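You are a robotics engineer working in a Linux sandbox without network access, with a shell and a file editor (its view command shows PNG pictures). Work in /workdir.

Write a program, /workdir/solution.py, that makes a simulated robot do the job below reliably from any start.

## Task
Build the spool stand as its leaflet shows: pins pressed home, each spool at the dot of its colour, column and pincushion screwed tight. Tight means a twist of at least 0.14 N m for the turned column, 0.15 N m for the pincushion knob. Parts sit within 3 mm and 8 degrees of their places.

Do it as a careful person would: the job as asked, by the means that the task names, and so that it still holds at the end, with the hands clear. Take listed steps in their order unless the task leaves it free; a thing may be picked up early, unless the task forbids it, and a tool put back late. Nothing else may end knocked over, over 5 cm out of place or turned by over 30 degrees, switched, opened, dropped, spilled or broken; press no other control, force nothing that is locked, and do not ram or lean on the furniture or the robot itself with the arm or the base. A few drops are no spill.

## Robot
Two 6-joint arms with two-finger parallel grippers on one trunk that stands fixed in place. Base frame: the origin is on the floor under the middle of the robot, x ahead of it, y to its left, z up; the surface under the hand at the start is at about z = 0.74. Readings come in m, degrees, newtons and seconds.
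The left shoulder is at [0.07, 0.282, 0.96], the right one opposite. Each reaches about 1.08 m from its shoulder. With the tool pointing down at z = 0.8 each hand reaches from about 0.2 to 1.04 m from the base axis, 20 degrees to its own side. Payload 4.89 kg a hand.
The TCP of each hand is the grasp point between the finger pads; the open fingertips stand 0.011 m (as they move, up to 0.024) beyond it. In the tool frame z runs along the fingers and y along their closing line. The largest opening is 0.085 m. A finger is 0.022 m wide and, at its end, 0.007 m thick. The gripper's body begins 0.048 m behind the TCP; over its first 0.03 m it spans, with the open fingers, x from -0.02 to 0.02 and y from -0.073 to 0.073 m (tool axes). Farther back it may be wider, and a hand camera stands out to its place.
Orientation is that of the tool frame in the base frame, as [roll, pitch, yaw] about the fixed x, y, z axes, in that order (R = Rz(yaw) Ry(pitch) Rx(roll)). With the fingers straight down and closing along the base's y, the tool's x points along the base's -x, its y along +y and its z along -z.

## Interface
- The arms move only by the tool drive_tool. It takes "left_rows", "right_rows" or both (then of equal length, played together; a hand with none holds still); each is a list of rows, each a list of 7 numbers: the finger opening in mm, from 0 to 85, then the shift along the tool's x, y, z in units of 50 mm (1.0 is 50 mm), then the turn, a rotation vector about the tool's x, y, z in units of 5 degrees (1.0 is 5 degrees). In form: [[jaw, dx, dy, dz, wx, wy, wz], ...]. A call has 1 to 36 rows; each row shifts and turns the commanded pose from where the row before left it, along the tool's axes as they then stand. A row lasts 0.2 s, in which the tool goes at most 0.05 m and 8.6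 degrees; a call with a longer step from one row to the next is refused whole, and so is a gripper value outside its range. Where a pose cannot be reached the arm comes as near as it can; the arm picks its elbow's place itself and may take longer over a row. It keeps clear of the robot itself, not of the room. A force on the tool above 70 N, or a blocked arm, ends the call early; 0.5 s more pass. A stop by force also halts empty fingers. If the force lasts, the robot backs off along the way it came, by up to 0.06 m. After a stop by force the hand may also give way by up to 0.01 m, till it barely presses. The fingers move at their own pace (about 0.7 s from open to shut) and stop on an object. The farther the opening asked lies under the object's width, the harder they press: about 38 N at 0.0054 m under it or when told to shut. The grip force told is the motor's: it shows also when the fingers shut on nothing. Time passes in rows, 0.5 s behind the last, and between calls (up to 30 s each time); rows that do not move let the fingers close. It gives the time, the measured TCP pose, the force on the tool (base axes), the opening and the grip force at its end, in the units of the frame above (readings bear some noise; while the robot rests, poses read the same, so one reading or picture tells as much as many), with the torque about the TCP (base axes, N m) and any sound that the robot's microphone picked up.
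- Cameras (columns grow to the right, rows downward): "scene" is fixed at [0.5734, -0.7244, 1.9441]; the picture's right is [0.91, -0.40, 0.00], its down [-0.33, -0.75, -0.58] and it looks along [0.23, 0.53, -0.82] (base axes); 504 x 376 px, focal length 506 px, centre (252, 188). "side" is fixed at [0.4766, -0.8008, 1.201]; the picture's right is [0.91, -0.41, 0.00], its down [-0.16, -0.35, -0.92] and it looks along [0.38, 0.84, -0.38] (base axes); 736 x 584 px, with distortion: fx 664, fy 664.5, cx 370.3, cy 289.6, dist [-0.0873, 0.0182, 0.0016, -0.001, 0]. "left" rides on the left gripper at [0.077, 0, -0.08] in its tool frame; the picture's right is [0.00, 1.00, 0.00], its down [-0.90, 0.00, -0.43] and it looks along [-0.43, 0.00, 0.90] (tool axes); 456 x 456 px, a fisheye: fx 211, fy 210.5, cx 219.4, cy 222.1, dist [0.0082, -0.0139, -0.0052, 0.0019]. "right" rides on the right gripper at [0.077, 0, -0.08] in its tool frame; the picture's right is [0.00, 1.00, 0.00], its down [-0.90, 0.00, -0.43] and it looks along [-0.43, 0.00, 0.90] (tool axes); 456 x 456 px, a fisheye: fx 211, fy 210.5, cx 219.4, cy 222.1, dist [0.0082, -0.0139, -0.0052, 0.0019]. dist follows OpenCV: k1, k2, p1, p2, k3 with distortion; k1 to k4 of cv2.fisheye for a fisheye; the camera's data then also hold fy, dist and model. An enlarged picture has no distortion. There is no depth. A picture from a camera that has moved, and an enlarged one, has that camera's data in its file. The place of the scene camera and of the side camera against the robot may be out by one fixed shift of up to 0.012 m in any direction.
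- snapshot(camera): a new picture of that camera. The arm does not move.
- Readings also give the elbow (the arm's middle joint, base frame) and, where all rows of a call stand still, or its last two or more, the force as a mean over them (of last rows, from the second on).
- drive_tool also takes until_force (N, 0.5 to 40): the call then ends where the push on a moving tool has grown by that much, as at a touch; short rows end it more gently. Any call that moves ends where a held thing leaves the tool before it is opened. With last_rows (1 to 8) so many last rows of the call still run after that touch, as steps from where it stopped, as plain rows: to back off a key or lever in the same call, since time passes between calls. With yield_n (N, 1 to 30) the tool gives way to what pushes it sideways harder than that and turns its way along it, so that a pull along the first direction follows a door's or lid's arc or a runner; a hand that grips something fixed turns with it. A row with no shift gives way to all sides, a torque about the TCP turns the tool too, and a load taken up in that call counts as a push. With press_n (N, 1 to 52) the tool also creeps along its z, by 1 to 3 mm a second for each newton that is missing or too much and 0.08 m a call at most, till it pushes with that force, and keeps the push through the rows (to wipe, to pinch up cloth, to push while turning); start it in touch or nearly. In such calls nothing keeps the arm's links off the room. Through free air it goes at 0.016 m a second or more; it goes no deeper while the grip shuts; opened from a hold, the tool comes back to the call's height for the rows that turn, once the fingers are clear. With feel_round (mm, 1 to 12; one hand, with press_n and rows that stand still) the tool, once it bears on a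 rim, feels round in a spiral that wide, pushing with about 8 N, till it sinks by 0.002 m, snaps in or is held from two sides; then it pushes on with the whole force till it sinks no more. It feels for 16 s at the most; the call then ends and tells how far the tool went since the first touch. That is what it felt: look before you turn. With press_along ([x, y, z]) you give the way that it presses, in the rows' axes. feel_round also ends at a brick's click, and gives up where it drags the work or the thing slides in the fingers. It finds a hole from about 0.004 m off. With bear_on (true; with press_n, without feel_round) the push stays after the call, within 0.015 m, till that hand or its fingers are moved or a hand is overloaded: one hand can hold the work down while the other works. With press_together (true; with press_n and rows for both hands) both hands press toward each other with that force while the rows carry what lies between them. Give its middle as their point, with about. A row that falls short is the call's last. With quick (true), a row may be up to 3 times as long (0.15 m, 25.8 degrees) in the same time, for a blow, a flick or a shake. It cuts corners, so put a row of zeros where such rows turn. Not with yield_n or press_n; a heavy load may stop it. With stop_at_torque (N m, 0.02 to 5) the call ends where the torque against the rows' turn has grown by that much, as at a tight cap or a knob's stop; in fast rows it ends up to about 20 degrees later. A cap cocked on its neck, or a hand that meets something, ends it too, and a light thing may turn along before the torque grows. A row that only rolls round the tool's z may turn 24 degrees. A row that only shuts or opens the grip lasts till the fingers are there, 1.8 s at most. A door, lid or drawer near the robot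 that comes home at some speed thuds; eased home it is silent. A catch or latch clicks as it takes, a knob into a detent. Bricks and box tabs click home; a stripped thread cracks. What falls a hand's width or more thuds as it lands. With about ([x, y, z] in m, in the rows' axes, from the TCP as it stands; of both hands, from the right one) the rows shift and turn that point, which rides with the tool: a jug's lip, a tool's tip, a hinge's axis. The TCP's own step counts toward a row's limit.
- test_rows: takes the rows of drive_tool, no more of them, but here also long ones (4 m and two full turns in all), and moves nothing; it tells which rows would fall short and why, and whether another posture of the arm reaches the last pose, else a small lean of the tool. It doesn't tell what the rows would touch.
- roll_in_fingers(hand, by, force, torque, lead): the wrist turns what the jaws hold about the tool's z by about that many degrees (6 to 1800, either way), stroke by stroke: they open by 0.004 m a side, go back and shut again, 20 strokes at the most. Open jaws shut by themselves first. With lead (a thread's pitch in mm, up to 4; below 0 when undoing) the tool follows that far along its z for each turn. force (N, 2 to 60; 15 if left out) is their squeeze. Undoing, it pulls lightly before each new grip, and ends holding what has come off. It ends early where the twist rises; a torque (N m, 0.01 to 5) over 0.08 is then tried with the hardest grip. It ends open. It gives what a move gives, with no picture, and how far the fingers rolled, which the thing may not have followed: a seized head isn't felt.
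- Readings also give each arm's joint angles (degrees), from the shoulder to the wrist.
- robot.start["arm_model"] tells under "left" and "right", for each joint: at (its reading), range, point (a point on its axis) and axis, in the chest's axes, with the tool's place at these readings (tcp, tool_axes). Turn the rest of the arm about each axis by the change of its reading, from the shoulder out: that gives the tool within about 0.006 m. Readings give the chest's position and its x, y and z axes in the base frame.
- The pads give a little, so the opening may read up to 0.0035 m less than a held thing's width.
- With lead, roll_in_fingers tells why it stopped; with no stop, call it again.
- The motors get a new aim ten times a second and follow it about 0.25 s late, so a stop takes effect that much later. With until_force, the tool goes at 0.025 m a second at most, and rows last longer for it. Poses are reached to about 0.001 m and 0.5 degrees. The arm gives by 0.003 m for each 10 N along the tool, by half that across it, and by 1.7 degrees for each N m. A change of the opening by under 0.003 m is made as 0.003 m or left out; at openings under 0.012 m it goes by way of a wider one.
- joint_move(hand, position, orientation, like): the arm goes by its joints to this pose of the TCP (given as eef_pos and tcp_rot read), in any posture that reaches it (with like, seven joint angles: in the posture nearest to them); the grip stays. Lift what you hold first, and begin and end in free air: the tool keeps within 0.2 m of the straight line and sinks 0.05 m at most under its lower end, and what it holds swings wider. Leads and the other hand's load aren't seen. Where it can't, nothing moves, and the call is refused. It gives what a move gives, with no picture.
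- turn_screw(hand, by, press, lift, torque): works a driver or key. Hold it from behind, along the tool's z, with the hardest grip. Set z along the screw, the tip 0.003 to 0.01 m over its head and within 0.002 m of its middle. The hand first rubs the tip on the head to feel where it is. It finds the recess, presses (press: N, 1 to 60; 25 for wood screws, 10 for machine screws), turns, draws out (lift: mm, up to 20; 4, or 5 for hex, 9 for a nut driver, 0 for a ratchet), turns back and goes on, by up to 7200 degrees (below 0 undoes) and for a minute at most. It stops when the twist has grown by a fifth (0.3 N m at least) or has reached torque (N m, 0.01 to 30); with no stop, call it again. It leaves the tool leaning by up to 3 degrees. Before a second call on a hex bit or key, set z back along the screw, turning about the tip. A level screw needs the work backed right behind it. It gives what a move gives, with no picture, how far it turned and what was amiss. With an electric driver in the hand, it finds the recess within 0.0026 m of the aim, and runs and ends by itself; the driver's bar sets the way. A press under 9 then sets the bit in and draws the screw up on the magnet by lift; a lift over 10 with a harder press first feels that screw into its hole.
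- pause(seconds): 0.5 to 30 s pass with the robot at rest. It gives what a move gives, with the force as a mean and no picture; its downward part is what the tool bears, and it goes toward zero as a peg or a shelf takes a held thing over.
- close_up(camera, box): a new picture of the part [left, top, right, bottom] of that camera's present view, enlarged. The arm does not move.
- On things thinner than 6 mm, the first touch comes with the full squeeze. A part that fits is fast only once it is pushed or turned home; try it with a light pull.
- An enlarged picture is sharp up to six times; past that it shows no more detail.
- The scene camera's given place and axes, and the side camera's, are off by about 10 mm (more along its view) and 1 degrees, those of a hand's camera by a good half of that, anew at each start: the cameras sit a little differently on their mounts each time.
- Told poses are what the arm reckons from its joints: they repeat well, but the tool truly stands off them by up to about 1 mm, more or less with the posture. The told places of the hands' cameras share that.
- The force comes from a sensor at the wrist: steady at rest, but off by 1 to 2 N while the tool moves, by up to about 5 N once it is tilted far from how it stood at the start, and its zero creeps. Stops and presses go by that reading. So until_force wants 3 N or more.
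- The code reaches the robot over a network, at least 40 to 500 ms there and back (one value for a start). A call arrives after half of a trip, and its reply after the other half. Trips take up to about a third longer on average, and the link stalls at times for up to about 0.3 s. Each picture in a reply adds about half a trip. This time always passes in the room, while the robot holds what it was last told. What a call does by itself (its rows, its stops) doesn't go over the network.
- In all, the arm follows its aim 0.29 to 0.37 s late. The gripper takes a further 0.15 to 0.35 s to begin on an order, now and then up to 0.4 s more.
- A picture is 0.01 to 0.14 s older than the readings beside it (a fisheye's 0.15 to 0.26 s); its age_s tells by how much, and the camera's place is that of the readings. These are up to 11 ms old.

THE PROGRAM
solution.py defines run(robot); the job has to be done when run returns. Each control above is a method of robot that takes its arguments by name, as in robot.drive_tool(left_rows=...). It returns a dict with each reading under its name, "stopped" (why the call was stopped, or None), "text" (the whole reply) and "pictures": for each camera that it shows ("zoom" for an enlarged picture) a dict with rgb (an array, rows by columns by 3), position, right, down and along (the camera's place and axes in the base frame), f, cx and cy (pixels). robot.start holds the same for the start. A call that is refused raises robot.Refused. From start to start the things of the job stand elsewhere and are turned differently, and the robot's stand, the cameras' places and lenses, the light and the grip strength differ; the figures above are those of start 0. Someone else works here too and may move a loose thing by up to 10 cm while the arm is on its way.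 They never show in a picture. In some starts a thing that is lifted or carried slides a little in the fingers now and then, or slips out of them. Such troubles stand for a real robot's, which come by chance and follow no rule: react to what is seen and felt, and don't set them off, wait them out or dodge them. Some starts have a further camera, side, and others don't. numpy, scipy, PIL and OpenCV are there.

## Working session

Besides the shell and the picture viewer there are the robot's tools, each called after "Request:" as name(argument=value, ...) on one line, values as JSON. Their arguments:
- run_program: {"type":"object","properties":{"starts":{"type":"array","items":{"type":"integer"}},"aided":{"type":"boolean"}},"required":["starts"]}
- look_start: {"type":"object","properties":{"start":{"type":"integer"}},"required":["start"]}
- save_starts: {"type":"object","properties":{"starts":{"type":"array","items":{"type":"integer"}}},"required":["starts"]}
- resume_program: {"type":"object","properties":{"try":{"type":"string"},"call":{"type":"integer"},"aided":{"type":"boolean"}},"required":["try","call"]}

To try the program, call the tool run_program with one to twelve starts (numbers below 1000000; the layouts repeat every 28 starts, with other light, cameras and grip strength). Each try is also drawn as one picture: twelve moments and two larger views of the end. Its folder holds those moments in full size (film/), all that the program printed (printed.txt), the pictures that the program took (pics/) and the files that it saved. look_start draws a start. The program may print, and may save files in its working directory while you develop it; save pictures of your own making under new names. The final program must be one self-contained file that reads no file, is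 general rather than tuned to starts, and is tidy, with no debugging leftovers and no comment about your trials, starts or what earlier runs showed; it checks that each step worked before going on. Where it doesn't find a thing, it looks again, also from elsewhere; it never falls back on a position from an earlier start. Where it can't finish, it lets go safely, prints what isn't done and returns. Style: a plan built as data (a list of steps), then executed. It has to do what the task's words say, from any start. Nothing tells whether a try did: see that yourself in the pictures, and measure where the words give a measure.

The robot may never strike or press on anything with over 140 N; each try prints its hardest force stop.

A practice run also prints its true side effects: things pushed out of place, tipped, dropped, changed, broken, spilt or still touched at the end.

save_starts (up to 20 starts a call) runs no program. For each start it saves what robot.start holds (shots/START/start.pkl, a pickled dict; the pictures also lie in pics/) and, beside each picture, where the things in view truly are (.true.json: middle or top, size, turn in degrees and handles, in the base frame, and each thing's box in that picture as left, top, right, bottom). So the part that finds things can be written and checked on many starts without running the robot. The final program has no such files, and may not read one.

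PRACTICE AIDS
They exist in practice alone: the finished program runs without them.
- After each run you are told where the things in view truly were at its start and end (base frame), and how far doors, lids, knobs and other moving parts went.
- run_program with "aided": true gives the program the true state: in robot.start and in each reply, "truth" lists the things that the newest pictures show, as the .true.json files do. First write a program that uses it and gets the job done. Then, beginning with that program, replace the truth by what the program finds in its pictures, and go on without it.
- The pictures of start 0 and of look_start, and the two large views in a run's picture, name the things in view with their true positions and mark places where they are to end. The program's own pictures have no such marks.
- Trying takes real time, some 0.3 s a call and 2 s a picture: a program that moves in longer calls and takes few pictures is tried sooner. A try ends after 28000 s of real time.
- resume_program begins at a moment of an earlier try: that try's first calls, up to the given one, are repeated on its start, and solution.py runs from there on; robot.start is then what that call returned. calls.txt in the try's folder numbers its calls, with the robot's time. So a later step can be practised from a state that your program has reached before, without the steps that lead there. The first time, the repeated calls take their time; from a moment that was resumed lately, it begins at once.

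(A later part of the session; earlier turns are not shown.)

```bash
cd /workdir && cat src/p5_job.py
```

```text
# ---------------------------------------------------------------- the plan

@dataclass
class Step:
    """A part is to be joined to a host at a seat.

    The two first meet lead_in above the seat, and below entry the part has found its way.
    """
    part: str
    joint: str
    host: str = None
    seat: np.ndarray = None
    lead_in: float = 0.0
    entry: float = 0.0


# The deck is set a little against the way in which the knob may draw it along.
PLAN = [
    Step("base", "slide"),
    Step("column", "screw", "base", around(0, 0, 24), 13 * MM, 9.5 * MM),
    *[Step(f"pin {number}", "press", "base", around(53.9, degrees, 10), 14 * MM, 9 * MM)
      for number, degrees in enumerate(DOT_DEGREES.values(), 1)],
    *[Step(f"{colour} spool", "rest", "base", around(53.9, degrees, 24), 56 * MM, 12 * MM)
      for colour, degrees in DOT_DEGREES.items()],
    Step("deck", "rest", "base", around(0, 3, 140), 35.5 * MM, 12 * MM),
    Step("knob", "screw", "deck", around(0, 0, 25.8), 10 * MM, 8.3 * MM),
    Step("bobbin 1", "rest", "deck", around(43, 120, 7.8), 15 * MM, 7 * MM),
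    Step("bobbin 2", "rest", "deck", around(43, 240, 7.8), 15 * MM, 7 * MM),
    Step("thimble", "rest", "deck", around(43, 0, 7.8), 16 * MM, 7 * MM)]


# ---------------------------------------------------------------- choosing grasps

# Where a standing part is held (mm): its width there, the height, and how much lower the fingers may reach.
GRIPS = {BASE: (7.9, 33, 5.5), COLUMN: (31.6, 112, 13.2), PIN: (5.9, 54, 14), DECK: (30, 19, 6.5),
         KNOB: (47.7, 12, 5.5), BOBBIN: (20.6, 6.5, 4.7), THIMBLE: (18.2, 10, 7),
         **{shape: (31.9, 44, 14) for shape in SPOOLS.values()}}
# Where else than at its middle a lying part may be held.
FURTHER_HOLDS = {PIN: (59,), COLUMN: (45, 91)}
TWO_ENDED = (PIN, BOBBIN, *SPOOLS.values())
# The most that the tool may tilt (degrees) for each kind of joint.
STEEPEST = {"slide": 30, "screw": 0, "press": 45, "rest": 30, "stand": 60}
HOVER = 70 * MM
# From how high a squat or overturned part may be let go when a fingertip meets the table first.
SHORT_FALL = 8.5 * MM


@dataclass
class Grasp:
    """A way to hold a thing.

    tool is the tool's pose in the thing's frame, and slant its angle (degrees) to the thing's axis;
    pinch is the point between the pads in the tool's frame.
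    """
    tool: np.ndarray
    slant: float
    pinch: np.ndarray
    width: float
    opening: float

    def release_for(self, shape):
        return max(self.opening, opening_for(shape))


@dataclass
class Move:
    """A hand takes a thing that rests in a pose, and brings it to a step's seat."""
    hand: Hand
    thing: Thing
    pose: np.ndarray
    grasp: Grasp
    step: Step


def opening_for(shape):
    return max(GRIPS[shape][0] + 14, 24) * MM


def tilt_for(slant, pose):
    """The tool's tilt in the room (degrees) when it holds a thing at a slant to the thing's axis."""
    return slant - math.copysign(tipped(pose), slant)


def spins_for(slant, pose):
    """Groups of like turns (degrees) about a thing's axis from which the tool can come at it."""
    if abs(pose[2, 2]) > 0.985:
        return [range(0, 360, 15)]
    return [[(0 if slant > 0 else 180) + roll] for roll in (0, -12, 12, -24, 24)]


def holds(shape, pose):
    """Where a thing in this pose can be held: (width, height on its axis, reach below that, opening)."""
    if tipped(pose) <= 25:
        yield *np.array(GRIPS[shape]) * MM, opening_for(shape)
        return
    body, clear = shape.solids[0], carry(pose, shape.middle)[2] - carry(pose, shape.cloud)[:, 2].min()
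    for height in [shape.middle[2], *np.array(FURTHER_HOLDS.get(shape, ())) * MM]:
        width = 2 * np.interp(height + np.linspace(-1, 1, 23) * PAD_HALF_WIDTH, body.z, body.r).max()
        yield width, height, min(clear, height, 16 * MM) - 1.2 * MM, max(width + 11 * MM, 17 * MM)


def side_grasps(shape, pose):
    """The ways to hold a thing that rests in this pose, each with the spins that the thing itself allows."""
    slants = [slant for slant in range(-180, 181, 15) if abs(tilt_for(slant, pose)) <= 60]
    for (width, height, depth, opening), slant in itertools.product(holds(shape, pose), slants):
        axes = hand_axes(0, slant * DEG)
        for spins in spins_for(slant, pose):
            x, y, z = (pose @ turn(z=spins[0] * DEG) @ axes)[2, :3]
            across, below = -7.5 * MM * x, depth - (opening / 2 + 7 * MM) * abs(y)
            pinch = np.array([across, 0, fingertip(width) - (PAD_HALF_WIDTH * abs(x) + across * x - below) / z])
            tool = shift(z=height) @ axes @ shift(*-pinch)
            if below > min(3 * MM, 0.9 * depth):
                yield Grasp(tool, slant, pinch, width, opening), [spin for spin in spins if clearance(
                    turn(z=spin * DEG) @ tool, gripper_boxes(opening), shape.cloud, -1.0) > 2.5 * MM]


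def end_grasps(shape, pose):
    """The ways to hold a lying thing by its two ends, which need no room at its sides."""
    if abs(pose[2, 2]) < 0.2 and shape.height + 11 * MM < WIDEST:
        for quarter, across in itertools.product((-90, 90), (0, -7.5, 7.5)):
            pinch = np.array([across * MM, 0, fingertip(shape.height) - min(shape.radius, 12 * MM) + 1.0 * MM])
            tool = shift(z=shape.height / 2) @ hand_axes(0, 90 * DEG) @ turn(z=quarter * DEG) @ shift(*-pinch)
            yield Grasp(tool, 90, pinch, shape.height, shape.height + 11 * MM), range(-45, 46, 15)


def readings_for_grasp(thing):
    """A thing's pose, with its x axis downward if it lies, and then also end for end if its ends are alike."""
    pose, shape = thing.pose, thing.shape
    if abs(pose[2, 2]) > 0.985:
        return [pose]
    pose = pose @ turn(z=heading(-pose[2]))
    return [pose] + [pose @ shift(z=shape.height) @ turn(x=math.pi)] * (shape in TWO_ENDED)


def awkwardness(hand, tool, boxes, cloud, floor, rise):
    """How ill a pose and the way straight up from it suit a hand; infinite where they don't."""
    lowest = carry(tool, box_corners(boxes))[:, 2].reshape(-1, 8).min(axis=1) - floor
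    postures = [joints_for(hand.side, raised(tool, height)) for height in (0, rise / 5, rise / 2, rise)]
    if lowest.min() < 1 * MM or lowest[8:].min() < 8 * MM or any(joints is None for joints in postures):
        return math.inf
    room = 14 * MM
    for joints in postures:
        pose, links = arm_at(hand.side, joints)
        room = min(room, clearance(pose, boxes, cloud, 0.0, links))
        if room < 4 * MM:
            return math.inf
    stretch = max(0.0, 35 * DEG - (postures[-1][2] - postures[-1][1])) / (15 * DEG)
    tilt = math.acos(min(1.0, -tool[2, 2])) + 2 * abs(tool[2, 1]) * (floor < TABLE + 2 * MM)
    return (14 * MM - room) / (2.5 * MM) + abs(postures[0][5]) / (120 * DEG) + stretch + tilt / (20 * DEG)


def plan_move(bench, thing, steps):
    """The best way to take a thing and bring it to the first of the steps that can be reached, or None."""
    shape, cloud = thing.shape, bench.cloud(*bench.with_riders(thing))

    def costs(hand, pose, grasp, opening, spins, rise, fall=0.0):
        floor = carry(pose, shape.cloud)[:, 2].min()
        above, boxes = cloud[cloud[:, 2] > floor + 1 * MM], gripper_boxes(opening)
        tools = {spin: raised(pose, fall) @ turn(z=spin * DEG) @ grasp.tool for spin in spins}
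        found = {spin: awkwardness(hand, tool, boxes, above, floor, rise) for spin, tool in tools.items()}
        return {spin: cost for spin, cost in found.items() if cost < math.inf}

    if isinstance(thing.host, Hand):
        takes = [(thing.host, thing.pose, replace(thing.host.grasp, tool=inverse(thing.seat)), {0: 0.0})]
    else:
        takes = [(hand, pose, grasp, costs(hand, pose, grasp, grasp.opening, spins, HOVER))
                 for pose in readings_for_grasp(thing) for hand in bench.hands
                 for grasp, spins in [*side_grasps(shape, pose), *end_grasps(shape, pose)]]
    for step in steps:
        target, moves = bench.seat_of(step), []
        keyed = shape.keyed and step.joint != "stand"
        fall = SHORT_FALL * (step.host is None and (shape is BOBBIN or tipped(thing.pose) > 135))
        for hand, pose, grasp, taking in takes:
            if taking and abs(tilt_for(grasp.slant, target)) <= STEEPEST[step.joint]:
                spins = taking if keyed else itertools.chain(*spins_for(grasp.slant, target))
                setting = costs(hand, target, grasp, grasp.release_for(shape), spins, step.lead_in + HOVER, fall)
                for last, cost in setting.items():
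                    first = last if keyed else min(taking, key=taking.get)
                    moves.append((taking[first] + cost + hand.parked, Move(
                        hand, thing, pose, replace(grasp, tool=turn(z=first * DEG) @ grasp.tool),
                        replace(step, seat=step.seat @ turn(z=(last - first) * DEG)))))
        if moves:
            return min(moves, key=lambda entry: entry[0])[1]
    return None


def from_segment(points, start, end):
    """How far points lie from a straight way, as seen from above."""
    offsets, way = points[:, :2] - start[:2], (end - start)[:2]
    return np.linalg.norm(offsets - np.clip(offsets @ way / (way @ way + 1e-9), 0, 1)[:, None] * way, axis=1)


def beyond_reach(point):
    """How far a point lies outside the part of the table where both hands work at ease."""
    return max(0.0, *(np.linalg.norm((point - shoulder(side))[:2]) - 0.8 for side in (1, -1)))


def resting_places(bench, thing, lane=None):
    """Steps that set a thing down near the robot: in the rack, standing, or else lying with its top end forward."""
    taken = cKDTree(bench.cloud(thing)[:, :2])
    steps = [Step(thing.name, "stand", "rack", slot, 20 * MM, 10 * MM) for slot in bench.free_slots(thing)]
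    for rest in thing.shape.rests[:1 + (tipped(thing.pose) > 25)]:
        options = []
        for spot in grid(np.arange(0.61, 0.86, 0.03), np.arange(-0.39, 0.4, 0.03), [TABLE]):
            forward = heading(shoulder(math.copysign(1, spot[1])) - spot)
            pose = shift(*spot) @ turn(z=forward) @ rest[0]
            points = carry(pose, thing.shape.cloud[::7])
            room = min(taken.query(points[:, :2])[0].min(), 70 * MM)
            if lane:
                room = min(room, from_segment(points, *lane).min() - BASE.radius)
            way = np.linalg.norm((spot - thing.middle)[:2])
            if room > 22 * MM and way > 30 * MM and points[:, 0].min() > 0.55:
                options.append((0.04 * way + 0.4 * beyond_reach(spot) - room, pose))
        chosen = []
        for _, pose in sorted(options, key=lambda option: option[0]):
            if len(chosen) < 10 and all(distance(pose, other) > 50 * MM for other in chosen):
                chosen.append(pose)
        steps += [Step(thing.name, "stand", None, pose) for pose in chosen]
    return steps


def room_for(bench, thing):
    """A move that sets aside the nearest of the parts that crowd a thing, or None."""
    tree = cKDTree(carry(thing.pose, thing.shape.cloud))
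    gaps = {other: tree.query(carry(other.pose, other.shape.cloud))[0].min() for other in bench.others(thing)
            if other.host is None and other.shape in GRIPS and other.shape is not BASE}
    moves = (plan_move(bench, other, resting_places(bench, other, (thing.middle, thing.middle)))
             for other in sorted(gaps, key=gaps.get) if gaps[other] < 70 * MM)
    return next(filter(None, moves), None)


def base_place(bench):
    """Where the base is to stand for both hands to work on it, and the things that are in its way there."""
    base = bench.things["base"]
    start = base.pose[:3, 3]
    clouds = {other: carry(other.pose, other.shape.cloud) for other in bench.others(*bench.with_riders(base))}
    options = [(25 * beyond_reach(start) - 0.6, start, [])]
    for spot in grid(np.arange(0.64, 0.82, 0.01), np.arange(-0.15, 0.16, 0.01), [TABLE]):
        blockers = [other for other, points in clouds.items() if from_segment(points, start, spot).min()
                    < min(BASE.radius + 14 * MM, from_segment(points, start, start).min() - 1 * MM)]
        if all(other.shape in GRIPS and other.host is None for other in blockers):
            options.append((25 * beyond_reach(spot) + 0.6 * len(blockers) + np.linalg.norm(spot - start), spot, blockers))
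    return min(options, key=lambda option: option[0])[1:]


# ---------------------------------------------------------------- doing it

ATTEMPTS = 7
# A fit that fails in its sums counts as a failed attempt, too.
SETBACKS = (Trouble, ValueError, IndexError, cv2.error)
FAST_JOINTS = ("press", "screw")
# A thread is tight once it has taken the first twist (N m) again and again, or the second at all.
TIGHT, HOME = 0.17, 0.27
# How far a fit may move a part that is in the fingers or on its seat, along and about each axis.
IN_FINGERS = np.array([0.4 * MM, 0.5 * MM, 0.15 * MM, 0.3 * DEG, 0.3 * DEG, 1.5 * DEG])
ON_SEAT = np.array([0.7 * MM, 0.7 * MM, 1 * MM, 0.7 * DEG, 0.7 * DEG, 3 * DEG])


def level(pose, height):
    return shift(*pose[:2, 3], height) @ turn(z=heading(pose[:, 0]))


class Builder:
    """Carries out the steps of the plan."""

    def __init__(self, robot):
        self.bench, self.calibrated = Bench(robot), set()

    def prepare(self):
        """Leaves the hands empty and clear, the cameras calibrated and the things found."""
        bench = self.bench
        for hand in bench.hands:
            if not hand.load and hand.opening == 0:
                hand.set_opening(hand.gap + 20 * MM)
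                hand.go(raised(hand.aim, HOVER), step=15 * MM)
        waiting = [hand for hand in bench.hands if hand not in self.calibrated]
        if waiting:
            bench.survey(LANDMARKS, anew=True)
            self.found("base")
        for hand in waiting:
            bench.calibrate(hand)
            self.calibrated.add(hand)
        bench.survey(anew=bool(waiting))
        self.empty_hands()

    def empty_hands(self):
        for hand in self.bench.hands:
            if hand.load:
                self.relocate(hand.load, resting_places(self.bench, hand.load))

    def found(self, name):
        thing = self.bench.things[name]
        if thing.pose is None:
            raise Trouble(f"the {name} is nowhere to be seen")
        return thing

    def perform(self, step):
        """Does one step. A part that got lost and was seen nowhere else is felt for on its seat."""
        bench, thing = self.bench, self.bench.things[step.part]
        if step.joint == "slide":
            return self.slide(self.found(step.part))
        host = self.found(step.host)
        if (thing.pose is None and thing.upset
                or self.found(step.part).loose and distance(thing.pose, bench.seat_of(step)) < 5 * MM):
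            thing.put(bench.seat_of(step), host)
        for _ in range(6):
            move = self.relocate(thing, [step] + (resting_places(bench, thing) if thing.loose else []))
            if move.step.joint == step.joint:
                if step.joint == "screw" and host.shape is DECK:
                    self.check_heading(move.hand, host)
                return self.check(move.hand, step)
        raise Trouble(f"no grasp brings the {thing.name} to its place")

    def slide(self, base):
        """Draws the base over the table, by its stud, to where both hands reach it."""
        bench = self.bench
        spot, blockers = base_place(bench)
        lane = base.pose[:3, 3], spot
        if np.array_equal(*lane):
            return
        for thing in blockers:
            if self.relocate(thing, resting_places(bench, thing, lane)).thing is not thing:
                raise Trouble(f"the {thing.name} is still in the way")
        move = plan_move(bench, base, [Step("base", "slide", None, frame(base.pose[:3, :3], spot))])
        if move is None:
            raise Trouble("no grasp draws the base nearer")
        hand = move.hand
        self.take(move)
        try:
            hand.go(shift(*(spot - base.pose[:3, 3])[:2]) @ hand.aim, step=8 * MM)
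        finally:
            if hand.load:
                self.release(hand, level(base.pose, TABLE), None)
        self.sight(hand, base)
        if np.linalg.norm(base.pose[:3, 3] - spot) > 10 * MM:
            raise Trouble("the base did not come along")

    def relocate(self, thing, steps):
        """Brings a thing to the first of the steps that can be reached, or else makes room for it; returns the move."""
        move = plan_move(self.bench, thing, steps) or thing.loose and room_for(self.bench, thing)
        if not move:
            raise Trouble(f"the {thing.name} cannot be taken and set down")
        hand, step = move.hand, move.step
        begun = step.joint in FAST_JOINTS and not thing.loose
        if not hand.load:
            self.take(move)
        if not begun:
            self.enter(move)
        try:
            if step.joint == "screw":
                self.screw(move)
            elif begun:
                self.press(hand)
        finally:
            if hand.load:
                height = max(0.0, self.left_to_go(move)) if step.joint == "screw" else 0.0
                self.release(hand, raised(self.bench.seat_of(step), height), self.bench.things.get(step.host))
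        return move

    def sight(self, hand, thing):
        """Measures a loose thing that lies under a hand."""
        view, before = hand.look(thing.middle, 1.15 * thing.shape.extent + 15 * MM), thing.pose
        score, pose = settle(view, view.covered([]), thing, before, 14 * MM, self.bench.others(thing))
        if score < (LIKELY if thing.upset else BLIND):
            thing.lose()
            raise Trouble(f"the {thing.name} is not where it was")
        thing.put(pose)
        if distance(pose, before) > 15 * MM or np.linalg.norm(rotation_between(before, pose)) > 20 * DEG:
            raise Trouble(f"the {thing.name} lies otherwise than it seemed to")

    def sight_load(self, hand):
        """Measures how a thing sits in the fingers: as it did before, or slid down and swung between the pads."""
        thing, closing = hand.load, hand.pose[:3, 1]
        across = unit(np.cross(closing, UP))
        pivot = frame(np.column_stack([across, closing, np.cross(across, closing)]), carry(hand.pose, hand.grasp.pinch))
        view = hand.look(thing.middle, 1.1 * thing.shape.extent + 10 * MM)
        angles = np.arange(-24, 25) * 0.5 * DEG
        offsets = grid(np.arange(-8, 9) * 0.5, np.arange(-2, 3) * 0.6, np.arange(-20, 9) * 0.5) * MM
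        odds = np.maximum(log_chances(angles, offsets, 0.8 * DEG, np.array([1, 1, 0.5]) * MM),
                          log_chances(angles, offsets, 6 * DEG, np.array([1.5, 1, 5]) * MM) - 4)
        motion = likeliest(view, bodies_of(thing.shape.solids, thing.pose), bulk_of(self.bench.others(thing)),
                           [pivot @ turn(y=angle) @ inverse(pivot) for angle in angles], offsets @ pivot[:3, :3].T, odds)
        thing.put(motion @ thing.pose, hand)
        self.bench.fit(view, thing, IN_FINGERS, 1 * MM, pivot=pivot)

    def sight_host(self, hand, host):
        """Measures what carries a part or is to take it, which may have been pushed a little."""
        if not self.bench.follow(hand.look(host.middle, 1.15 * host.shape.extent + 10 * MM), host):
            raise Trouble(f"the {host.name} is not where it was")

    def take(self, move):
        hand, thing, grasp = move.hand, move.thing, move.grasp
        thing.put(move.pose, thing.host)
        hand.opening = grasp.opening
        self.bench.fly(hand, raised(thing.pose @ grasp.tool, HOVER))
        if thing.host:
            self.sight_host(hand, thing.host)
        else:
            self.sight(hand, thing)
        goal = thing.pose @ grasp.tool
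        if distance(raised(goal, HOVER), hand.aim) > 1.5 * MM:
            hand.go(raised(goal, HOVER - 10 * MM))
        hand.tare()
        if hand.line(goal, step=5 * MM, until_force=5) and distance(hand.pose, goal) > 2.5 * MM:
            hand.go(raised(hand.aim, 30 * MM))
            raise Trouble(f"the fingers touched something beside the {thing.name}")
        hand.set_opening(0.0)
        if not max(grasp.width - 4.5 * MM, 0.6 * grasp.width) < hand.gap < grasp.width + 3.5 * MM:
            hand.set_opening(grasp.opening)
            thing.lose()
            raise Trouble(f"the fingers missed the {thing.name}")
        hand.load, hand.grasp = thing, grasp
        thing.put(thing.pose, hand)
        thing.seat = shift(y=-carry(thing.seat @ grasp.tool, grasp.pinch)[1]) @ thing.seat

    def tool_for(self, move, height):
        """The tool's pose that holds the thing this high above its seat."""
        return raised(self.bench.seat_of(move.step) @ inverse(move.thing.seat), height)

    def left_to_go(self, move):
        return move.thing.pose[2, 3] - self.bench.seat_of(move.step)[2, 3]

    def enter(self, move):
        """Carries the thing over its seat and puts it in; where it stays on a rim, all is measured anew."""
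        hand, thing, step = move.hand, move.thing, move.step
        hand.go(raised(hand.aim, 30 * MM), step=15 * MM)
        self.bench.fly(hand, self.tool_for(move, step.lead_in + 35 * MM))
        for next_hover in (55 * MM, 25 * MM, 45 * MM, 35 * MM):
            self.sight_load(hand)
            if step.host:
                self.sight_host(hand, self.bench.things[step.host])
            if self.lower(move) and (step.joint != "press" or self.press(hand)):
                return
            early = self.left_to_go(move) - step.lead_in
            if self.caught(hand):
                return
            if 0.7 * MM < early < 10 * MM:
                sight = thing.pose[:3, 3] - (hand.pose @ hand.mount)[:3, 3]
                thing.put(shift(*sight * early / -sight[2]) @ thing.pose, hand)
            hand.go(raised(hand.aim, step.lead_in + next_hover - self.left_to_go(move)), step=8 * MM)
        raise Trouble(f"the {thing.name} does not go in")

    def lower(self, move):
        """Lowers the thing as far as it goes under a light push; returns whether it has found its way."""
        hand, step = move.hand, move.step
        hand.go(self.tool_for(move, step.lead_in + 20 * MM), step=15 * MM)
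        hand.tare()
        hand.line(self.tool_for(move, -6 * MM), step=3 * MM, until_force=4)
        if self.left_to_go(move) > step.lead_in + 10 * MM:
            return False
        if step.host is None or self.left_to_go(move) < 2 * MM:
            return True
        for radius in (0, 1, 2, 3):
            if radius:
                hand.stir(radius * MM)
            hand.press(7, rest=min(6 + math.ceil(self.left_to_go(move) / (3 * MM)), 30))
            if self.left_to_go(move) < step.entry:
                return True
        return False

    @staticmethod
    def caught(hand):
        """Tries with a light pull whether the thing is fast in its host after all."""
        hand.ease()
        down = hand.aim
        hand.go(raised(down, 5 * MM), rest=5, free=False)
        if hand.force[2] > -1.3:
            return False
        hand.go(down, free=False)
        return True

    @staticmethod
    def press(hand):
        """Pushes the thing down; returns whether it was heard to go home."""
        for force in (16, 21):
            hand.press(force)
            if "snap" in hand.heard or "click" in hand.heard:
                return True
        return False

    def screw(self, move):
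        """Turns the thing clockwise, stroke by stroke and bearing down, and at last in small steps till it is tight."""
        hand = move.hand
        snug, turned, twists = False, 0.0, [0.0, 0.0]
        hand.press(10)
        while max(twists) < HOME and sum(twist >= TIGHT for twist in twists) < 12:
            if turned > 12 * 2 * math.pi:
                raise Trouble(f"the {move.thing.name} does not get tight")
            if hand.roll < -115 * DEG:
                self.regrip(move)
            angles = np.arange(1, 3) * DEG if snug else np.arange(8 * DEG, hand.roll + 160 * DEG, 8 * DEG)
            poses = swung(hand.aim, self.bench.seat_of(move.step), [0, 0, *-angles])
            turned += max(angles[-1], 20 * DEG)
            if snug:
                hand.press(8, poses, rest=4)
                twists.append(hand.torque[2])
                snug = max(twists[-2:]) > 0.06 or max(twists) >= TIGHT
            else:
                snug = bool(hand.press(10, poses, rest=0, stop_at_torque=0.08))
                twists = [0.0, 0.07]

    def regrip(self, move):
        """Lets go of a thing on its thread, rolls the wrist back and takes hold again, higher if the pads have crept."""
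        hand, thing, tool = move.hand, move.thing, move.grasp.tool
        hand.ease()
        height = max(0.0, self.left_to_go(move))
        hand.set_opening(move.grasp.opening)
        self.sight_host(hand, self.bench.things[move.step.host])
        pose = shift(*self.bench.seat_of(move.step)[:3, 3] + height * UP)
        pose = pose @ turn(z=heading(hand.pose[:, 0]) - heading(tool[:, 0]))
        back = 160 * DEG - hand.roll
        hand.drive([pose @ turn(z=angle) @ tool for angle in np.linspace(0, back, math.ceil(back / (22 * DEG)) + 1)])
        hand.tare()
        hand.set_opening(0.0)
        thing.put(pose @ turn(z=back), hand)

    def release(self, hand, pose, host):
        thing = hand.load
        hand.ease()
        thing.put(pose, host)
        hand.load = None
        hand.set_opening(hand.grasp.release_for(thing.shape))
        hand.go(raised(hand.aim, HOVER), step=15 * MM)

    def check(self, hand, step):
        """Looks, if need be twice, whether the part sits on its seat."""
        bench = self.bench
        thing, host = bench.things[step.part], bench.things[step.host]
        for rise in (0, 30 * MM):
            if rise:
                hand.go(raised(hand.aim, rise))
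            self.sight_host(hand, host)
            seat = bench.seat_of(step)
            thing.put(seat, host)
            seen = bench.fit(hand.look(thing.middle, 1.1 * thing.shape.extent + 10 * MM), thing, ON_SEAT, 4 * MM)
            turned = abs(wrapped(heading(thing.pose[:, 0]) - heading(seat[:, 0]))) * thing.shape.keyed
            if seen and distance(thing.pose, seat) < 3 * MM and turned < 3.5 * DEG:
                thing.put(level(thing.pose, seat[2, 3]) if thing.shape.keyed else seat, host)
                thing.fast = step.joint in FAST_JOINTS
                return
        if not seen:
            thing.lose()
        raise Trouble(f"the {thing.name} is not on its seat")

    def check_heading(self, hand, deck):
        """Looks whether the deck's thimble post still stands over the red dot."""
        view = hand.look(deck.middle, BASE.radius + 10 * MM)
        self.bench.follow(view, deck.host)
        self.bench.follow(view, deck, swing=180)
        if abs(heading(deck.seat[:, 0])) > 8.5 * DEG:
            raise Trouble("the deck has turned on the column")

    def attempt(self, step, fresh):
        for _ in range(ATTEMPTS):
            try:
                if not fresh:
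                    self.prepare()
                self.perform(step)
                return True
            except SETBACKS as trouble:
                print(f"{step.part}: {trouble}")
                fresh = False
        return False

    def withdraw(self):
        for action in [self.empty_hands] + [lambda hand=hand: self.bench.park(hand) for hand in self.bench.hands]:
            try:
                action()
            except SETBACKS as trouble:
                print(trouble)


def run(robot):
    builder = Builder(robot)
    for number, step in enumerate(PLAN):
        if not builder.attempt(step, fresh=number > 0):
            print("Not done:", ", ".join(rest.part for rest in PLAN[number:]))
            break
    else:
        print("The spool stand is built.")
    builder.withdraw()
```

```bash
cd /workdir && cat src/p3_hand.py src/p4_bench.py
```

```text
# ---------------------------------------------------------------- room to move

def box_corners(boxes):
    picks = np.array(list(itertools.product((0, 1), repeat=3)))
    return boxes[:, picks, np.arange(3)].reshape(-1, 3)


def clearance(tool, boxes, cloud, floor=TABLE, links=()):
    """The least distance of boxes in the tool frame, and of the arm's links, from a cloud and a floor."""
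    least = carry(tool, box_corners(boxes))[:, 2].min() - floor
    local = carry(inverse(tool), cloud)
    local = local[((local > boxes.min((0, 1)) - 30 * MM) & (local < boxes.max((0, 1)) + 30 * MM)).all(axis=1)]
    if len(local):
        outside = np.maximum(np.maximum(boxes[:, :1] - local, local - boxes[:, 1:]), 0)
        least = min(least, math.sqrt((outside ** 2).sum(axis=-1).min()))
    for start, end, radius in links:
        lowest = min(start[2], end[2]) - radius - 10 * MM
        least = min(least, lowest - TABLE)
        near = cloud[cloud[:, 2] > lowest - 30 * MM] - start
        if len(near):
            link = end - start
            nearest = np.clip(near @ link / (link @ link), 0, 1)[:, None] * link
            least = min(least, np.linalg.norm(near - nearest, axis=1).min() - radius - 10 * MM)
    return least


def sweep(side, first, last, step):
    """The postures on the way from one to another, at most a step and 8 degrees apart."""
    count = 1
    while True:
        postures = np.linspace(first, last, count + 1)
        tools = [arm_at(side, joints)[0] for joints in postures]
        longest = max(max(distance(a, b) / step, np.linalg.norm(rotation_between(a, b)) / (8 * DEG))
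                      for a, b in zip(tools, tools[1:]))
        if longest <= 1 and np.abs(last - first).max() <= count * 12 * DEG:
            return list(postures[1:])
        count = max(count + 1, math.ceil(count * longest))


def headroom(side, joints, lowest, boxes, cloud, floor):
    """The least rise of a posture, from the lowest up, at which the arm stands clear of everything."""
    rises, rooms = lowest + np.arange(22) * 15 * MM, []
    for rise in rises:
        tool, links = arm_at(side, lifted(joints, rise))
        rooms.append(clearance(tool, boxes, cloud, floor, links))
        if rooms[-1] > 18 * MM:
            return rise
    if max(rooms) < 4 * MM:
        raise Trouble("no free way for the arm")
    return rises[np.argmax(np.array(rooms) > max(rooms) - 3 * MM)]


def route(side, start, goal, boxes, cloud, floor, loaded):
    """Poses that lead up from the start, across above everything and down to the goal; a load goes slow and low."""
    first, last = posture(side, start), joints_for(side, goal, spare=0)
    if last is None:
        raise Trouble("a pose is out of reach")
    stations = [first] + sweep(side, first, last, 25 * MM if loaded else 40 * MM)
    levels = np.array([arm_at(side, joints)[0][2, 3] for joints in stations])
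    floor, lowest = (TABLE, levels.min() - levels) if loaded else (floor, 0 * levels)
    lowest[[0, -1]] = 0
    needs = levels + [headroom(side, joints, low, boxes, cloud, floor) for joints, low in zip(stations, lowest)]
    apart = np.abs(np.subtract.outer(*[np.arange(len(needs))] * 2))
    heights = (needs - 40 * MM * np.maximum(apart - 1, 0)).max(axis=1)
    rises = np.minimum(np.maximum.accumulate(heights), np.maximum.accumulate(heights[::-1])[::-1]) - levels

    def climb(joints, rise):
        return [lifted(joints, height) for height in np.linspace(0, rise, math.ceil(rise / (40 * MM)) + 1)]

    postures = (climb(first, rises[0]) + [lifted(joints, rise) for joints, rise in zip(stations, rises)]
                + climb(last, rises[-1])[::-1])
    return [arm_at(side, joints)[0] for a, b in zip(postures, postures[1:]) for joints in sweep(side, a, b, 48 * MM)]


# ---------------------------------------------------------------- the hands

GIVE = 0.42 * MM


class Hand:
    """One arm with its gripper and camera.

    pose is the tool's measured pose and aim the commanded one, from which the rows count.
    """

    def __init__(self, robot, name, side):
        self.robot, self.name, self.side = robot, name, side
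        self.height_error, self.lens_error, self.table_colour = 0.0, np.eye(4), None
        self.force_zero, self.torque_zero = np.zeros(3), np.zeros(3)
        self.read(robot.start)
        self.aim, self.arrivals, self.opening = self.pose, 0, WIDEST
        self.fisheye = robot.start["pictures"][name]
        self.mount = inverse(self.pose) @ camera_pose(self.fisheye)
        self.load, self.grasp, self.parked = None, None, False

    def read(self, reply):
        axes = Rotation.from_euler("xyz", reply[f"{self.name}_tcp_rot"], degrees=True).as_matrix()
        self.pose = raised(frame(axes, reply[f"{self.name}_eef_pos"]), self.height_error)
        self.force = reply.get(f"{self.name}_mean force", reply[f"{self.name}_ft_force"]) - self.force_zero
        self.torque = reply[f"{self.name}_ft_torque"] - self.torque_zero
        self.gap = reply[f"{self.name}_finger_gap"]
        self.roll = self.side * reply[f"{self.name}_joint angles"][6] * DEG
        self.heard = str(reply.get("heard") or "")

    def drive(self, poses, rest=2, free=True, **options):
        """Plays one row for each pose and rests; returns why the robot stopped, or None."""
        poses = [self.aim] + list(poses)
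        poses += poses[-1:] * rest
        rows = [[round(float(value), 6) for value in (self.opening / MM, *((inverse(a) @ b)[:3, 3] / (50 * MM)),
                                                      *(rotation_between(a, b) / (5 * DEG)))]
                for a, b in zip(poses, poses[1:])]
        for first in range(0, len(rows), 36):
            try:
                reply = self.robot.drive_tool(**{f"{self.name}_rows": rows[first:first + 36]}, **options)
            except self.robot.Refused as refusal:
                raise Trouble(f"the robot refused a move: {refusal}") from refusal
            self.read(reply)
            self.aim = self.pose if reply["stopped"] else poses[min(first + 36, len(rows))]
            self.mind_load(reply["stopped"] or "")
            if reply["stopped"]:
                self.arrivals = 0
                return reply["stopped"]
        if free:
            self.arrivals = 1 if distance(self.aim, self.pose) > 2 * MM else min(self.arrivals + 1, 5)
            self.aim = blend(self.aim, self.pose, 1 / self.arrivals)
        return None

    def mind_load(self, stopped):
        if self.load and self.opening == 0 and ("left the tool" in stopped or self.gap < 0.5 * self.grasp.width):
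            lost, self.load = self.load, None
            lost.lose()
            raise Trouble(f"the {lost.name} slipped out of the fingers")

    def line(self, goal, step=30 * MM, **options):
        angle = np.linalg.norm(rotation_between(self.aim, goal))
        count = max(1, math.ceil(max(distance(self.aim, goal) / step, angle / (8 * DEG))))
        return self.drive([blend(self.aim, goal, (k + 1) / count) for k in range(count)], **options)

    def go(self, goal, **options):
        """A straight move that nothing may stop."""
        stopped = self.line(goal, **options)
        if stopped:
            raise Trouble(f"the {self.name} hand was stopped: {stopped}")

    def travel(self, goal, cloud, floor):
        boxes = gripper_boxes(max(self.gap, self.opening))
        if self.load:
            points = carry(self.load.seat, self.load.shape.cloud)
            boxes = np.concatenate([boxes, [[points.min(axis=0), points.max(axis=0)]]])
        stopped = self.drive(route(self.side, self.aim, goal, boxes, cloud, floor, bool(self.load)))
        if stopped or distance(self.pose, goal) > 8 * MM:
            raise Trouble(f"the {self.name} hand did not arrive: {stopped}")

    def set_opening(self, opening):
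        self.opening = min(opening, WIDEST)
        self.drive([], rest=1, free=False)

    def tare(self):
        """Takes what the wrist feels in free air as its zero."""
        self.drive([], rest=3, free=False)
        self.force_zero, self.torque_zero = self.force_zero + self.force, self.torque_zero + self.torque
        self.force, self.torque = np.zeros(3), np.zeros(3)

    def press(self, force, poses=(), rest=8, **options):
        """Pushes straight down with this force while the rows play; returns why it stopped, or None."""
        stopped = self.drive(poses, rest, free=False, press_n=float(max(1.0, force + self.force_zero[2])),
                             press_along=[float(value) for value in -self.aim[2, :3]], **options)
        self.aim, self.arrivals = self.pose, 0
        return stopped

    def stir(self, radius):
        """Circles under a light push, so that what the hand holds can find its hole."""
        middle = self.aim
        self.press(4, [shift(*radius * spoke) @ middle for spoke in circle(12)] + [middle], rest=1)

    def ease(self):
        """Takes the push off what the hand presses on."""
        for _ in range(3):
            if self.force[2] < 2.0:
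                break
            self.drive([raised(self.aim, min(self.force[2], 25) * GIVE)], free=False)
            self.aim, self.arrivals = self.pose, 0

    def picture(self, low, high):
        """An enlarged picture of the rays between two corners, given as slopes in the camera's axes."""
        (left, top), (right, bottom), (u, v) = low, high, (np.array(low) + high) / 2
        window = np.array([[left, v], [u, top], [right, v], [u, bottom]])
        pixels = (unit(window) * np.arctan(np.linalg.norm(window, axis=1, keepdims=True)) * self.fisheye["f"]
                  + [self.fisheye["cx"], self.fisheye["cy"]])
        box = np.clip(pixels[np.arange(4), [0, 1, 0, 1]], 0, len(self.fisheye["rgb"]))
        try:
            return self.robot.close_up(camera=self.name, box=[round(value) for value in box])["pictures"]["zoom"]
        except self.robot.Refused as refusal:
            raise Trouble(f"the robot refused a picture: {refusal}") from refusal

    def look(self, middle, radius):
        """A view of a ball round a point."""
        local = carry(inverse(self.pose @ self.mount @ self.lens_error), middle)
        half = radius * np.linalg.norm(local) / local[2] ** 2
        return View(self.picture(local[:2] / local[2] - half, local[:2] / local[2] + half), self)

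    def panorama(self):
        """A wide view of all that lies before the fingers."""
        centres = [np.array(centre) for centre in itertools.product((-0.54, 0.0, 0.54), (-0.52, 0.0))]
        return View(stitched([self.picture(centre - 0.33, centre + 0.33) for centre in centres]), self)

    def camera_at(self, eye, axes):
        """The tool's pose with these axes that puts the camera at the eye."""
        return frame(axes[:3, :3], np.array(eye) - axes[:3, :3] @ self.mount[:3, 3])


# ---------------------------------------------------------------- knowing where things are

THINGS = {
    "leaflet": LEAFLET, "base": BASE, "rack": RACK, "column": COLUMN, "deck": DECK,
    **{f"pin {number}": PIN for number in range(1, 6)},
    **{f"{colour} spool": shape for colour, shape in SPOOLS.items()},
    "knob": KNOB, "bobbin 1": BOBBIN, "bobbin 2": BOBBIN, "thimble": THIMBLE}
LANDMARKS = ("leaflet", "base", "rack", "column")
# The flat tops on which a part that has slipped may come to lie.
LEDGES = {BASE: 24 * MM, DECK: 7.8 * MM, RACK: 26 * MM}

# Where the left camera stands for a survey, and the tool's tilt; the right one stands opposite.
VIEWPOINTS = [((0.38, 0.26, 1.22), -25 * DEG), ((0.64, 0.26, 1.16), 0.0), ((0.78, 0.20, 1.16), -6 * DEG),
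              ((0.44, 0.26, 1.16), 0.0)]
PARKING = np.array([0.42, 0.40, 1.10])


def grid(xs, ys, zs):
    return np.array(list(itertools.product(xs, ys, zs)))


class Bench:
    """The hands and the things, and the looking that keeps their places true."""

    def __init__(self, robot):
        self.hands = [Hand(robot, "left", 1), Hand(robot, "right", -1)]
        self.things = {name: Thing(name, shape) for name, shape in THINGS.items()}
        for pin, slot in zip((thing for thing in self.things.values() if thing.shape is PIN), RACK_SLOTS):
            pin.host, pin.seat = self.things["rack"], slot
        self.things["column"].upset = True
        self.detours = itertools.cycle(25 * MM * circle(7)[[3, 0, 4, 1, 5, 2, 6]])
        self.sides = [-0.44, 0.44]

    def others(self, *things):
        return [other for other in self.things.values() if other.pose is not None and other not in things]

    def with_riders(self, thing):
        return [thing] + [other for other in self.things.values() if other.rides_on(thing)]

    def seat_of(self, step):
        return step.seat if step.host is None else self.things[step.host].pose @ step.seat

    def cloud(self, *things):
        """Points on everything but these things and the hands' loads, and on the walls that may stand beside them."""
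        known = self.others(*things, *(hand.load for hand in self.hands))
        walls = grid(np.arange(0.2, 1.3, 0.05), (min(self.sides) - 0.22, max(self.sides) + 0.22), np.arange(TABLE, 1.5, 0.05))
        return np.concatenate([walls] + [carry(other.pose, other.shape.cloud) for other in known])

    def floor(self):
        """The height above which an empty hand travels, clear of any part that is not where it is thought to be."""
        return TABLE + (COLUMN.height + 10 * MM if self.things["column"].pose is None else 65 * MM)

    def park(self, hand):
        if not hand.parked:
            hand.travel(shift(*PARKING * [1, hand.side, 1]) @ hand_axes(math.pi, 0), self.cloud(), self.floor())
            hand.parked = True

    def fly(self, hand, goal):
        """Brings a hand to a pose above the things, with the other hand out of its way."""
        self.park(next(other for other in self.hands if other is not hand))
        hand.parked = False
        hand.travel(goal, self.cloud(), self.floor())

    def fit(self, view, thing, spread, reach, guess=np.eye(4), pivot=None):
        """Corrects a thing's pose by a view, beginning with a guessed motion; returns whether it then fits."""
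        pose, pivot = guess @ thing.pose, shift(*thing.middle) if pivot is None else pivot
        motion, share = refine(view, bodies_of(thing.shape.solids, pose), bulk_of(self.others(thing)), pivot, spread,
                               max(4.0, reach / view.pixel_size(thing.middle)))
        if share > FITS:
            thing.put(motion @ pose, thing.host)
        return share > FITS

    def follow(self, view, thing, swing=10.5):
        """Finds a thing that may have been pushed a little and turned by so many degrees; returns whether it is there."""
        ticks, angles = np.arange(-14, 15) * 0.75 * MM, np.arange(-swing, swing + 1, 1.5) * DEG
        offsets, pivot = grid(ticks, ticks, [0.0]), shift(*thing.middle)
        guess = likeliest(view, bodies_of(thing.shape.solids, thing.pose), bulk_of(self.others(thing)),
                          swung(np.eye(4), pivot, angles), offsets,
                          log_chances(np.minimum(np.abs(angles), 10 * DEG), offsets, 5 * DEG, 5 * MM))
        found = self.fit(view, thing, thing.shape.freedom(thing.pose) * [0.3, 0.3, 0.5, 0, 0, 0.3], 1.5 * MM, guess)
        if thing.host:
            thing.centre_host()
        return found

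    def findings(self, views, thing, fallen):
        """Where a thing seems to be, as (score, pose): in the rack, on the table or on something that it fell on."""
        others, rack = self.others(*self.with_riders(thing)), self.things["rack"]
        for view, slot in itertools.product(views, self.free_slots(thing)):
            yield settle(view, view.covered([other for other in others if other is not rack]), thing, rack.pose @ slot,
                         4 * MM, others)
        cell = 0.1 if thing.shape.extent < 0.05 else 0.15
        spots = grid(np.arange(0.45, 1.26, cell), np.arange(-0.65, 0.66, cell), [TABLE])
        yield from search(views, thing, others, spots, 0.55 * cell)
        for ledge in [other for other in others if fallen and other.shape in LEDGES]:
            top = carry(ledge.pose, UP * LEDGES[ledge.shape])
            hiding = [other for other in others if other is not ledge and (
                other.pose[2, 3] + other.shape.height > top[2] or not ledge.rides_on(other))]
            for score, pose in search(views, thing, hiding, [top], ledge.shape.radius):
                under = np.append(carry(pose, thing.shape.middle)[:2], top[2] - 2 * MM)
                if ledge.shape.solids[0].holds(carry(inverse(ledge.pose), under)):
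                    yield score, pose

    def recognise(self, views, thing, anew):
        """A loose thing in wide views, as (score, pose): near its last place, or else wherever it is."""
        others = self.others(*self.with_riders(thing))
        if thing.pose is not None and not anew:
            if any(part.fast for part in self.with_riders(thing)) and any(self.follow(view, thing) for view in views):
                return 1.0, thing.pose
            score, pose = best_of(settle(view, view.covered(others), thing, thing.pose, 15 * MM, others) for view in views)
            if score > LIKELY:
                return 1.0, pose
        if anew or thing.shape in (LEAFLET, BASE, RACK):
            return best_of(self.findings(views, thing, fallen=False))
        return self.track_down(views, thing)

    def track_down(self, views, thing):
        """Looks from close by at the likeliest places of a part that has gone."""
        spots, tried = [] if thing.pose is None else [(SURE, thing.middle)], []
        thing.lose()
        spots += [(score, carry(pose, thing.shape.middle)) for score, pose in self.findings(views, thing, fallen=True)]
        for score, spot in sorted(spots, key=lambda entry: 0.4 * math.dist(entry[1][:2], thing.lost_at[:2]) - entry[0]):
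            if score > BLIND and len(tried) < 3 and all(math.dist(spot, other) > 25 * MM for other in tried):
                tried.append(spot)
                score, pose = best_of(self.findings(self.close_views(spot, thing.shape.extent), thing, fallen=True))
                if score > LIKELY:
                    return 1.0, pose
        return 0.0, None

    def vantages(self, hand, target):
        """The poses, clear of everything, from which a hand's camera faces a point, each with its wrist's roll."""
        cloud = self.cloud()
        for lean, side, azimuth in itertools.product((0, 20, 40), (-25, 0, 25), range(0, 360, 20)):
            axes = turn(x=side * DEG, y=-lean * DEG) @ hand_axes(azimuth * DEG, 0)
            sight = (axes @ hand.mount)[:3, 2]
            tool = hand.camera_at(target - 0.27 * sight, axes)
            joints = joints_for(hand.side, tool, spare=15 * MM)
            if joints is not None and sight[2] < -0.7 and clearance(
                    tool, gripper_boxes(WIDEST), cloud, TABLE + 50 * MM, arm_at(hand.side, joints)[1]) > 40 * MM:
                yield joints[5], tool

    def close_views(self, spot, extent):
        """A view of a spot from where the least of it is hidden, or none if no hand gets there."""
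        points, bodies, options = spot + extent * np.vstack([circle(8), circle(8) / 2]), bulk_of(self.others()), []
        for hand in [hand for hand in self.hands if not hand.load]:
            for roll, tool in self.vantages(hand, spot):
                camera = tool @ hand.mount
                options.append((unhidden(camera[:3, 3], points, bodies).mean() - abs(camera[2, 2] + 0.88)
                                - 0.05 * abs(roll), hand, tool))
        if not options:
            return []
        _, hand, tool = best_of(options)
        self.fly(hand, tool)
        return [hand.look(spot, extent + 30 * MM)]

    def free_slots(self, thing):
        """The places in the rack that are open to a thing."""
        rack = self.things["rack"]
        if thing.shape is not PIN or rack.pose is None:
            return []
        pins = [other for other in self.others(thing) if other.shape is PIN]
        return [slot for slot in RACK_SLOTS if all(distance(rack.pose @ slot, pin.pose) > 20 * MM for pin in pins)]

    def survey(self, names=THINGS, anew=False):
        """Finds the things on the table, from further viewpoints while any is in doubt, and never twice alike."""
        scores = {self.things[name]: 0.0 for name in names if self.things[name].host is None}
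        detour = next(self.detours)
        for eye, tilt in VIEWPOINTS:
            views = []
            for hand in self.hands:
                self.fly(hand, hand.camera_at((eye + detour) * [1, hand.side, 1], hand_axes(math.pi, tilt)))
                if not hand.load and hand.opening < WIDEST:
                    hand.set_opening(WIDEST)
                views.append(hand.panorama())
                if hand.table_colour is None:
                    hand.table_colour = views[-1].median(grid(np.arange(0.58, 1, 0.015), np.arange(-0.4, 0.4, 0.025), [TABLE]))
            for thing in [thing for thing, score in scores.items() if score < SURE]:
                score, pose = self.recognise(views, thing, anew)
                if score > max(LIKELY, scores[thing]):
                    scores[thing] = score
                    swapped = thing.shape is RACK and thing.pose is not None and pose[:, 0] @ thing.pose[:, 0] < 0
                    thing.put(pose @ turn(z=math.pi * swapped))
                    self.sides.append(pose[1, 3])
            if min(scores.values()) >= SURE:
                break

    def calibration_poses(self, hand, count=6):
        """Poses from which a hand's camera faces the base in ways as different as the arm allows."""
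        options = list(self.vantages(hand, self.things["base"].middle))
        if len(options) < count:
            raise Trouble(f"the {hand.name} camera cannot get round the base")
        chosen = [min(options, key=lambda option: option[0])]
        while len(chosen) < count:
            chosen.append(max(options, key=lambda option: min(
                np.linalg.norm(rotation_between(option[1], tool)) for _, tool in chosen)))
        return [tool for _, tool in sorted(chosen, key=lambda option: option[0])]

    def calibrate(self, hand):
        """Finds how a hand's camera sits on its mount, from views of the base's dots."""
        base, sightings = self.things["base"], []
        dots = np.array([solid.place[:3, 3] + UP * solid.z[-1] for solid in BASE.solids[2:]])
        for tool in self.calibration_poses(hand):
            self.fly(hand, tool)
            view = hand.look(base.middle, 0.125)
            seen = base_in(view, base)
            if seen is not None:
                sightings.append((view, seen))
        if len(sightings) < 4:
            raise Trouble(f"the {hand.name} camera did not see the base well")
        spread = np.array([6 * MM, 6 * MM, 12 * MM] + [0.6 * DEG] * 3 + [1 * MM, 30 * MM, 30 * MM, 20 * DEG])

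        def unpack(values):
            error = values * spread
            return (shift(*error[:3]) @ turn(*error[3:6]), error[6],
                    shift(*base.pose[:2, 3] + error[7:9], TABLE) @ turn(z=heading(sightings[0][1][:, 0]) + error[9]))

        def misses(values):
            lens, height, pose = unpack(values)
            return np.concatenate([values] + [
                (view.project(carry(pose, dots), raised(view.told, height) @ lens)
                 - view.project(carry(seen, dots))).ravel() for view, seen in sightings])

        lens, height, pose = unpack(least_squares(misses, np.zeros(len(spread)), loss="soft_l1", f_scale=1.5).x)
        hand.pose, hand.aim = (raised(tool, height - hand.height_error) for tool in (hand.pose, hand.aim))
        hand.lens_error, hand.height_error = lens, height
        base.put(pose)
```

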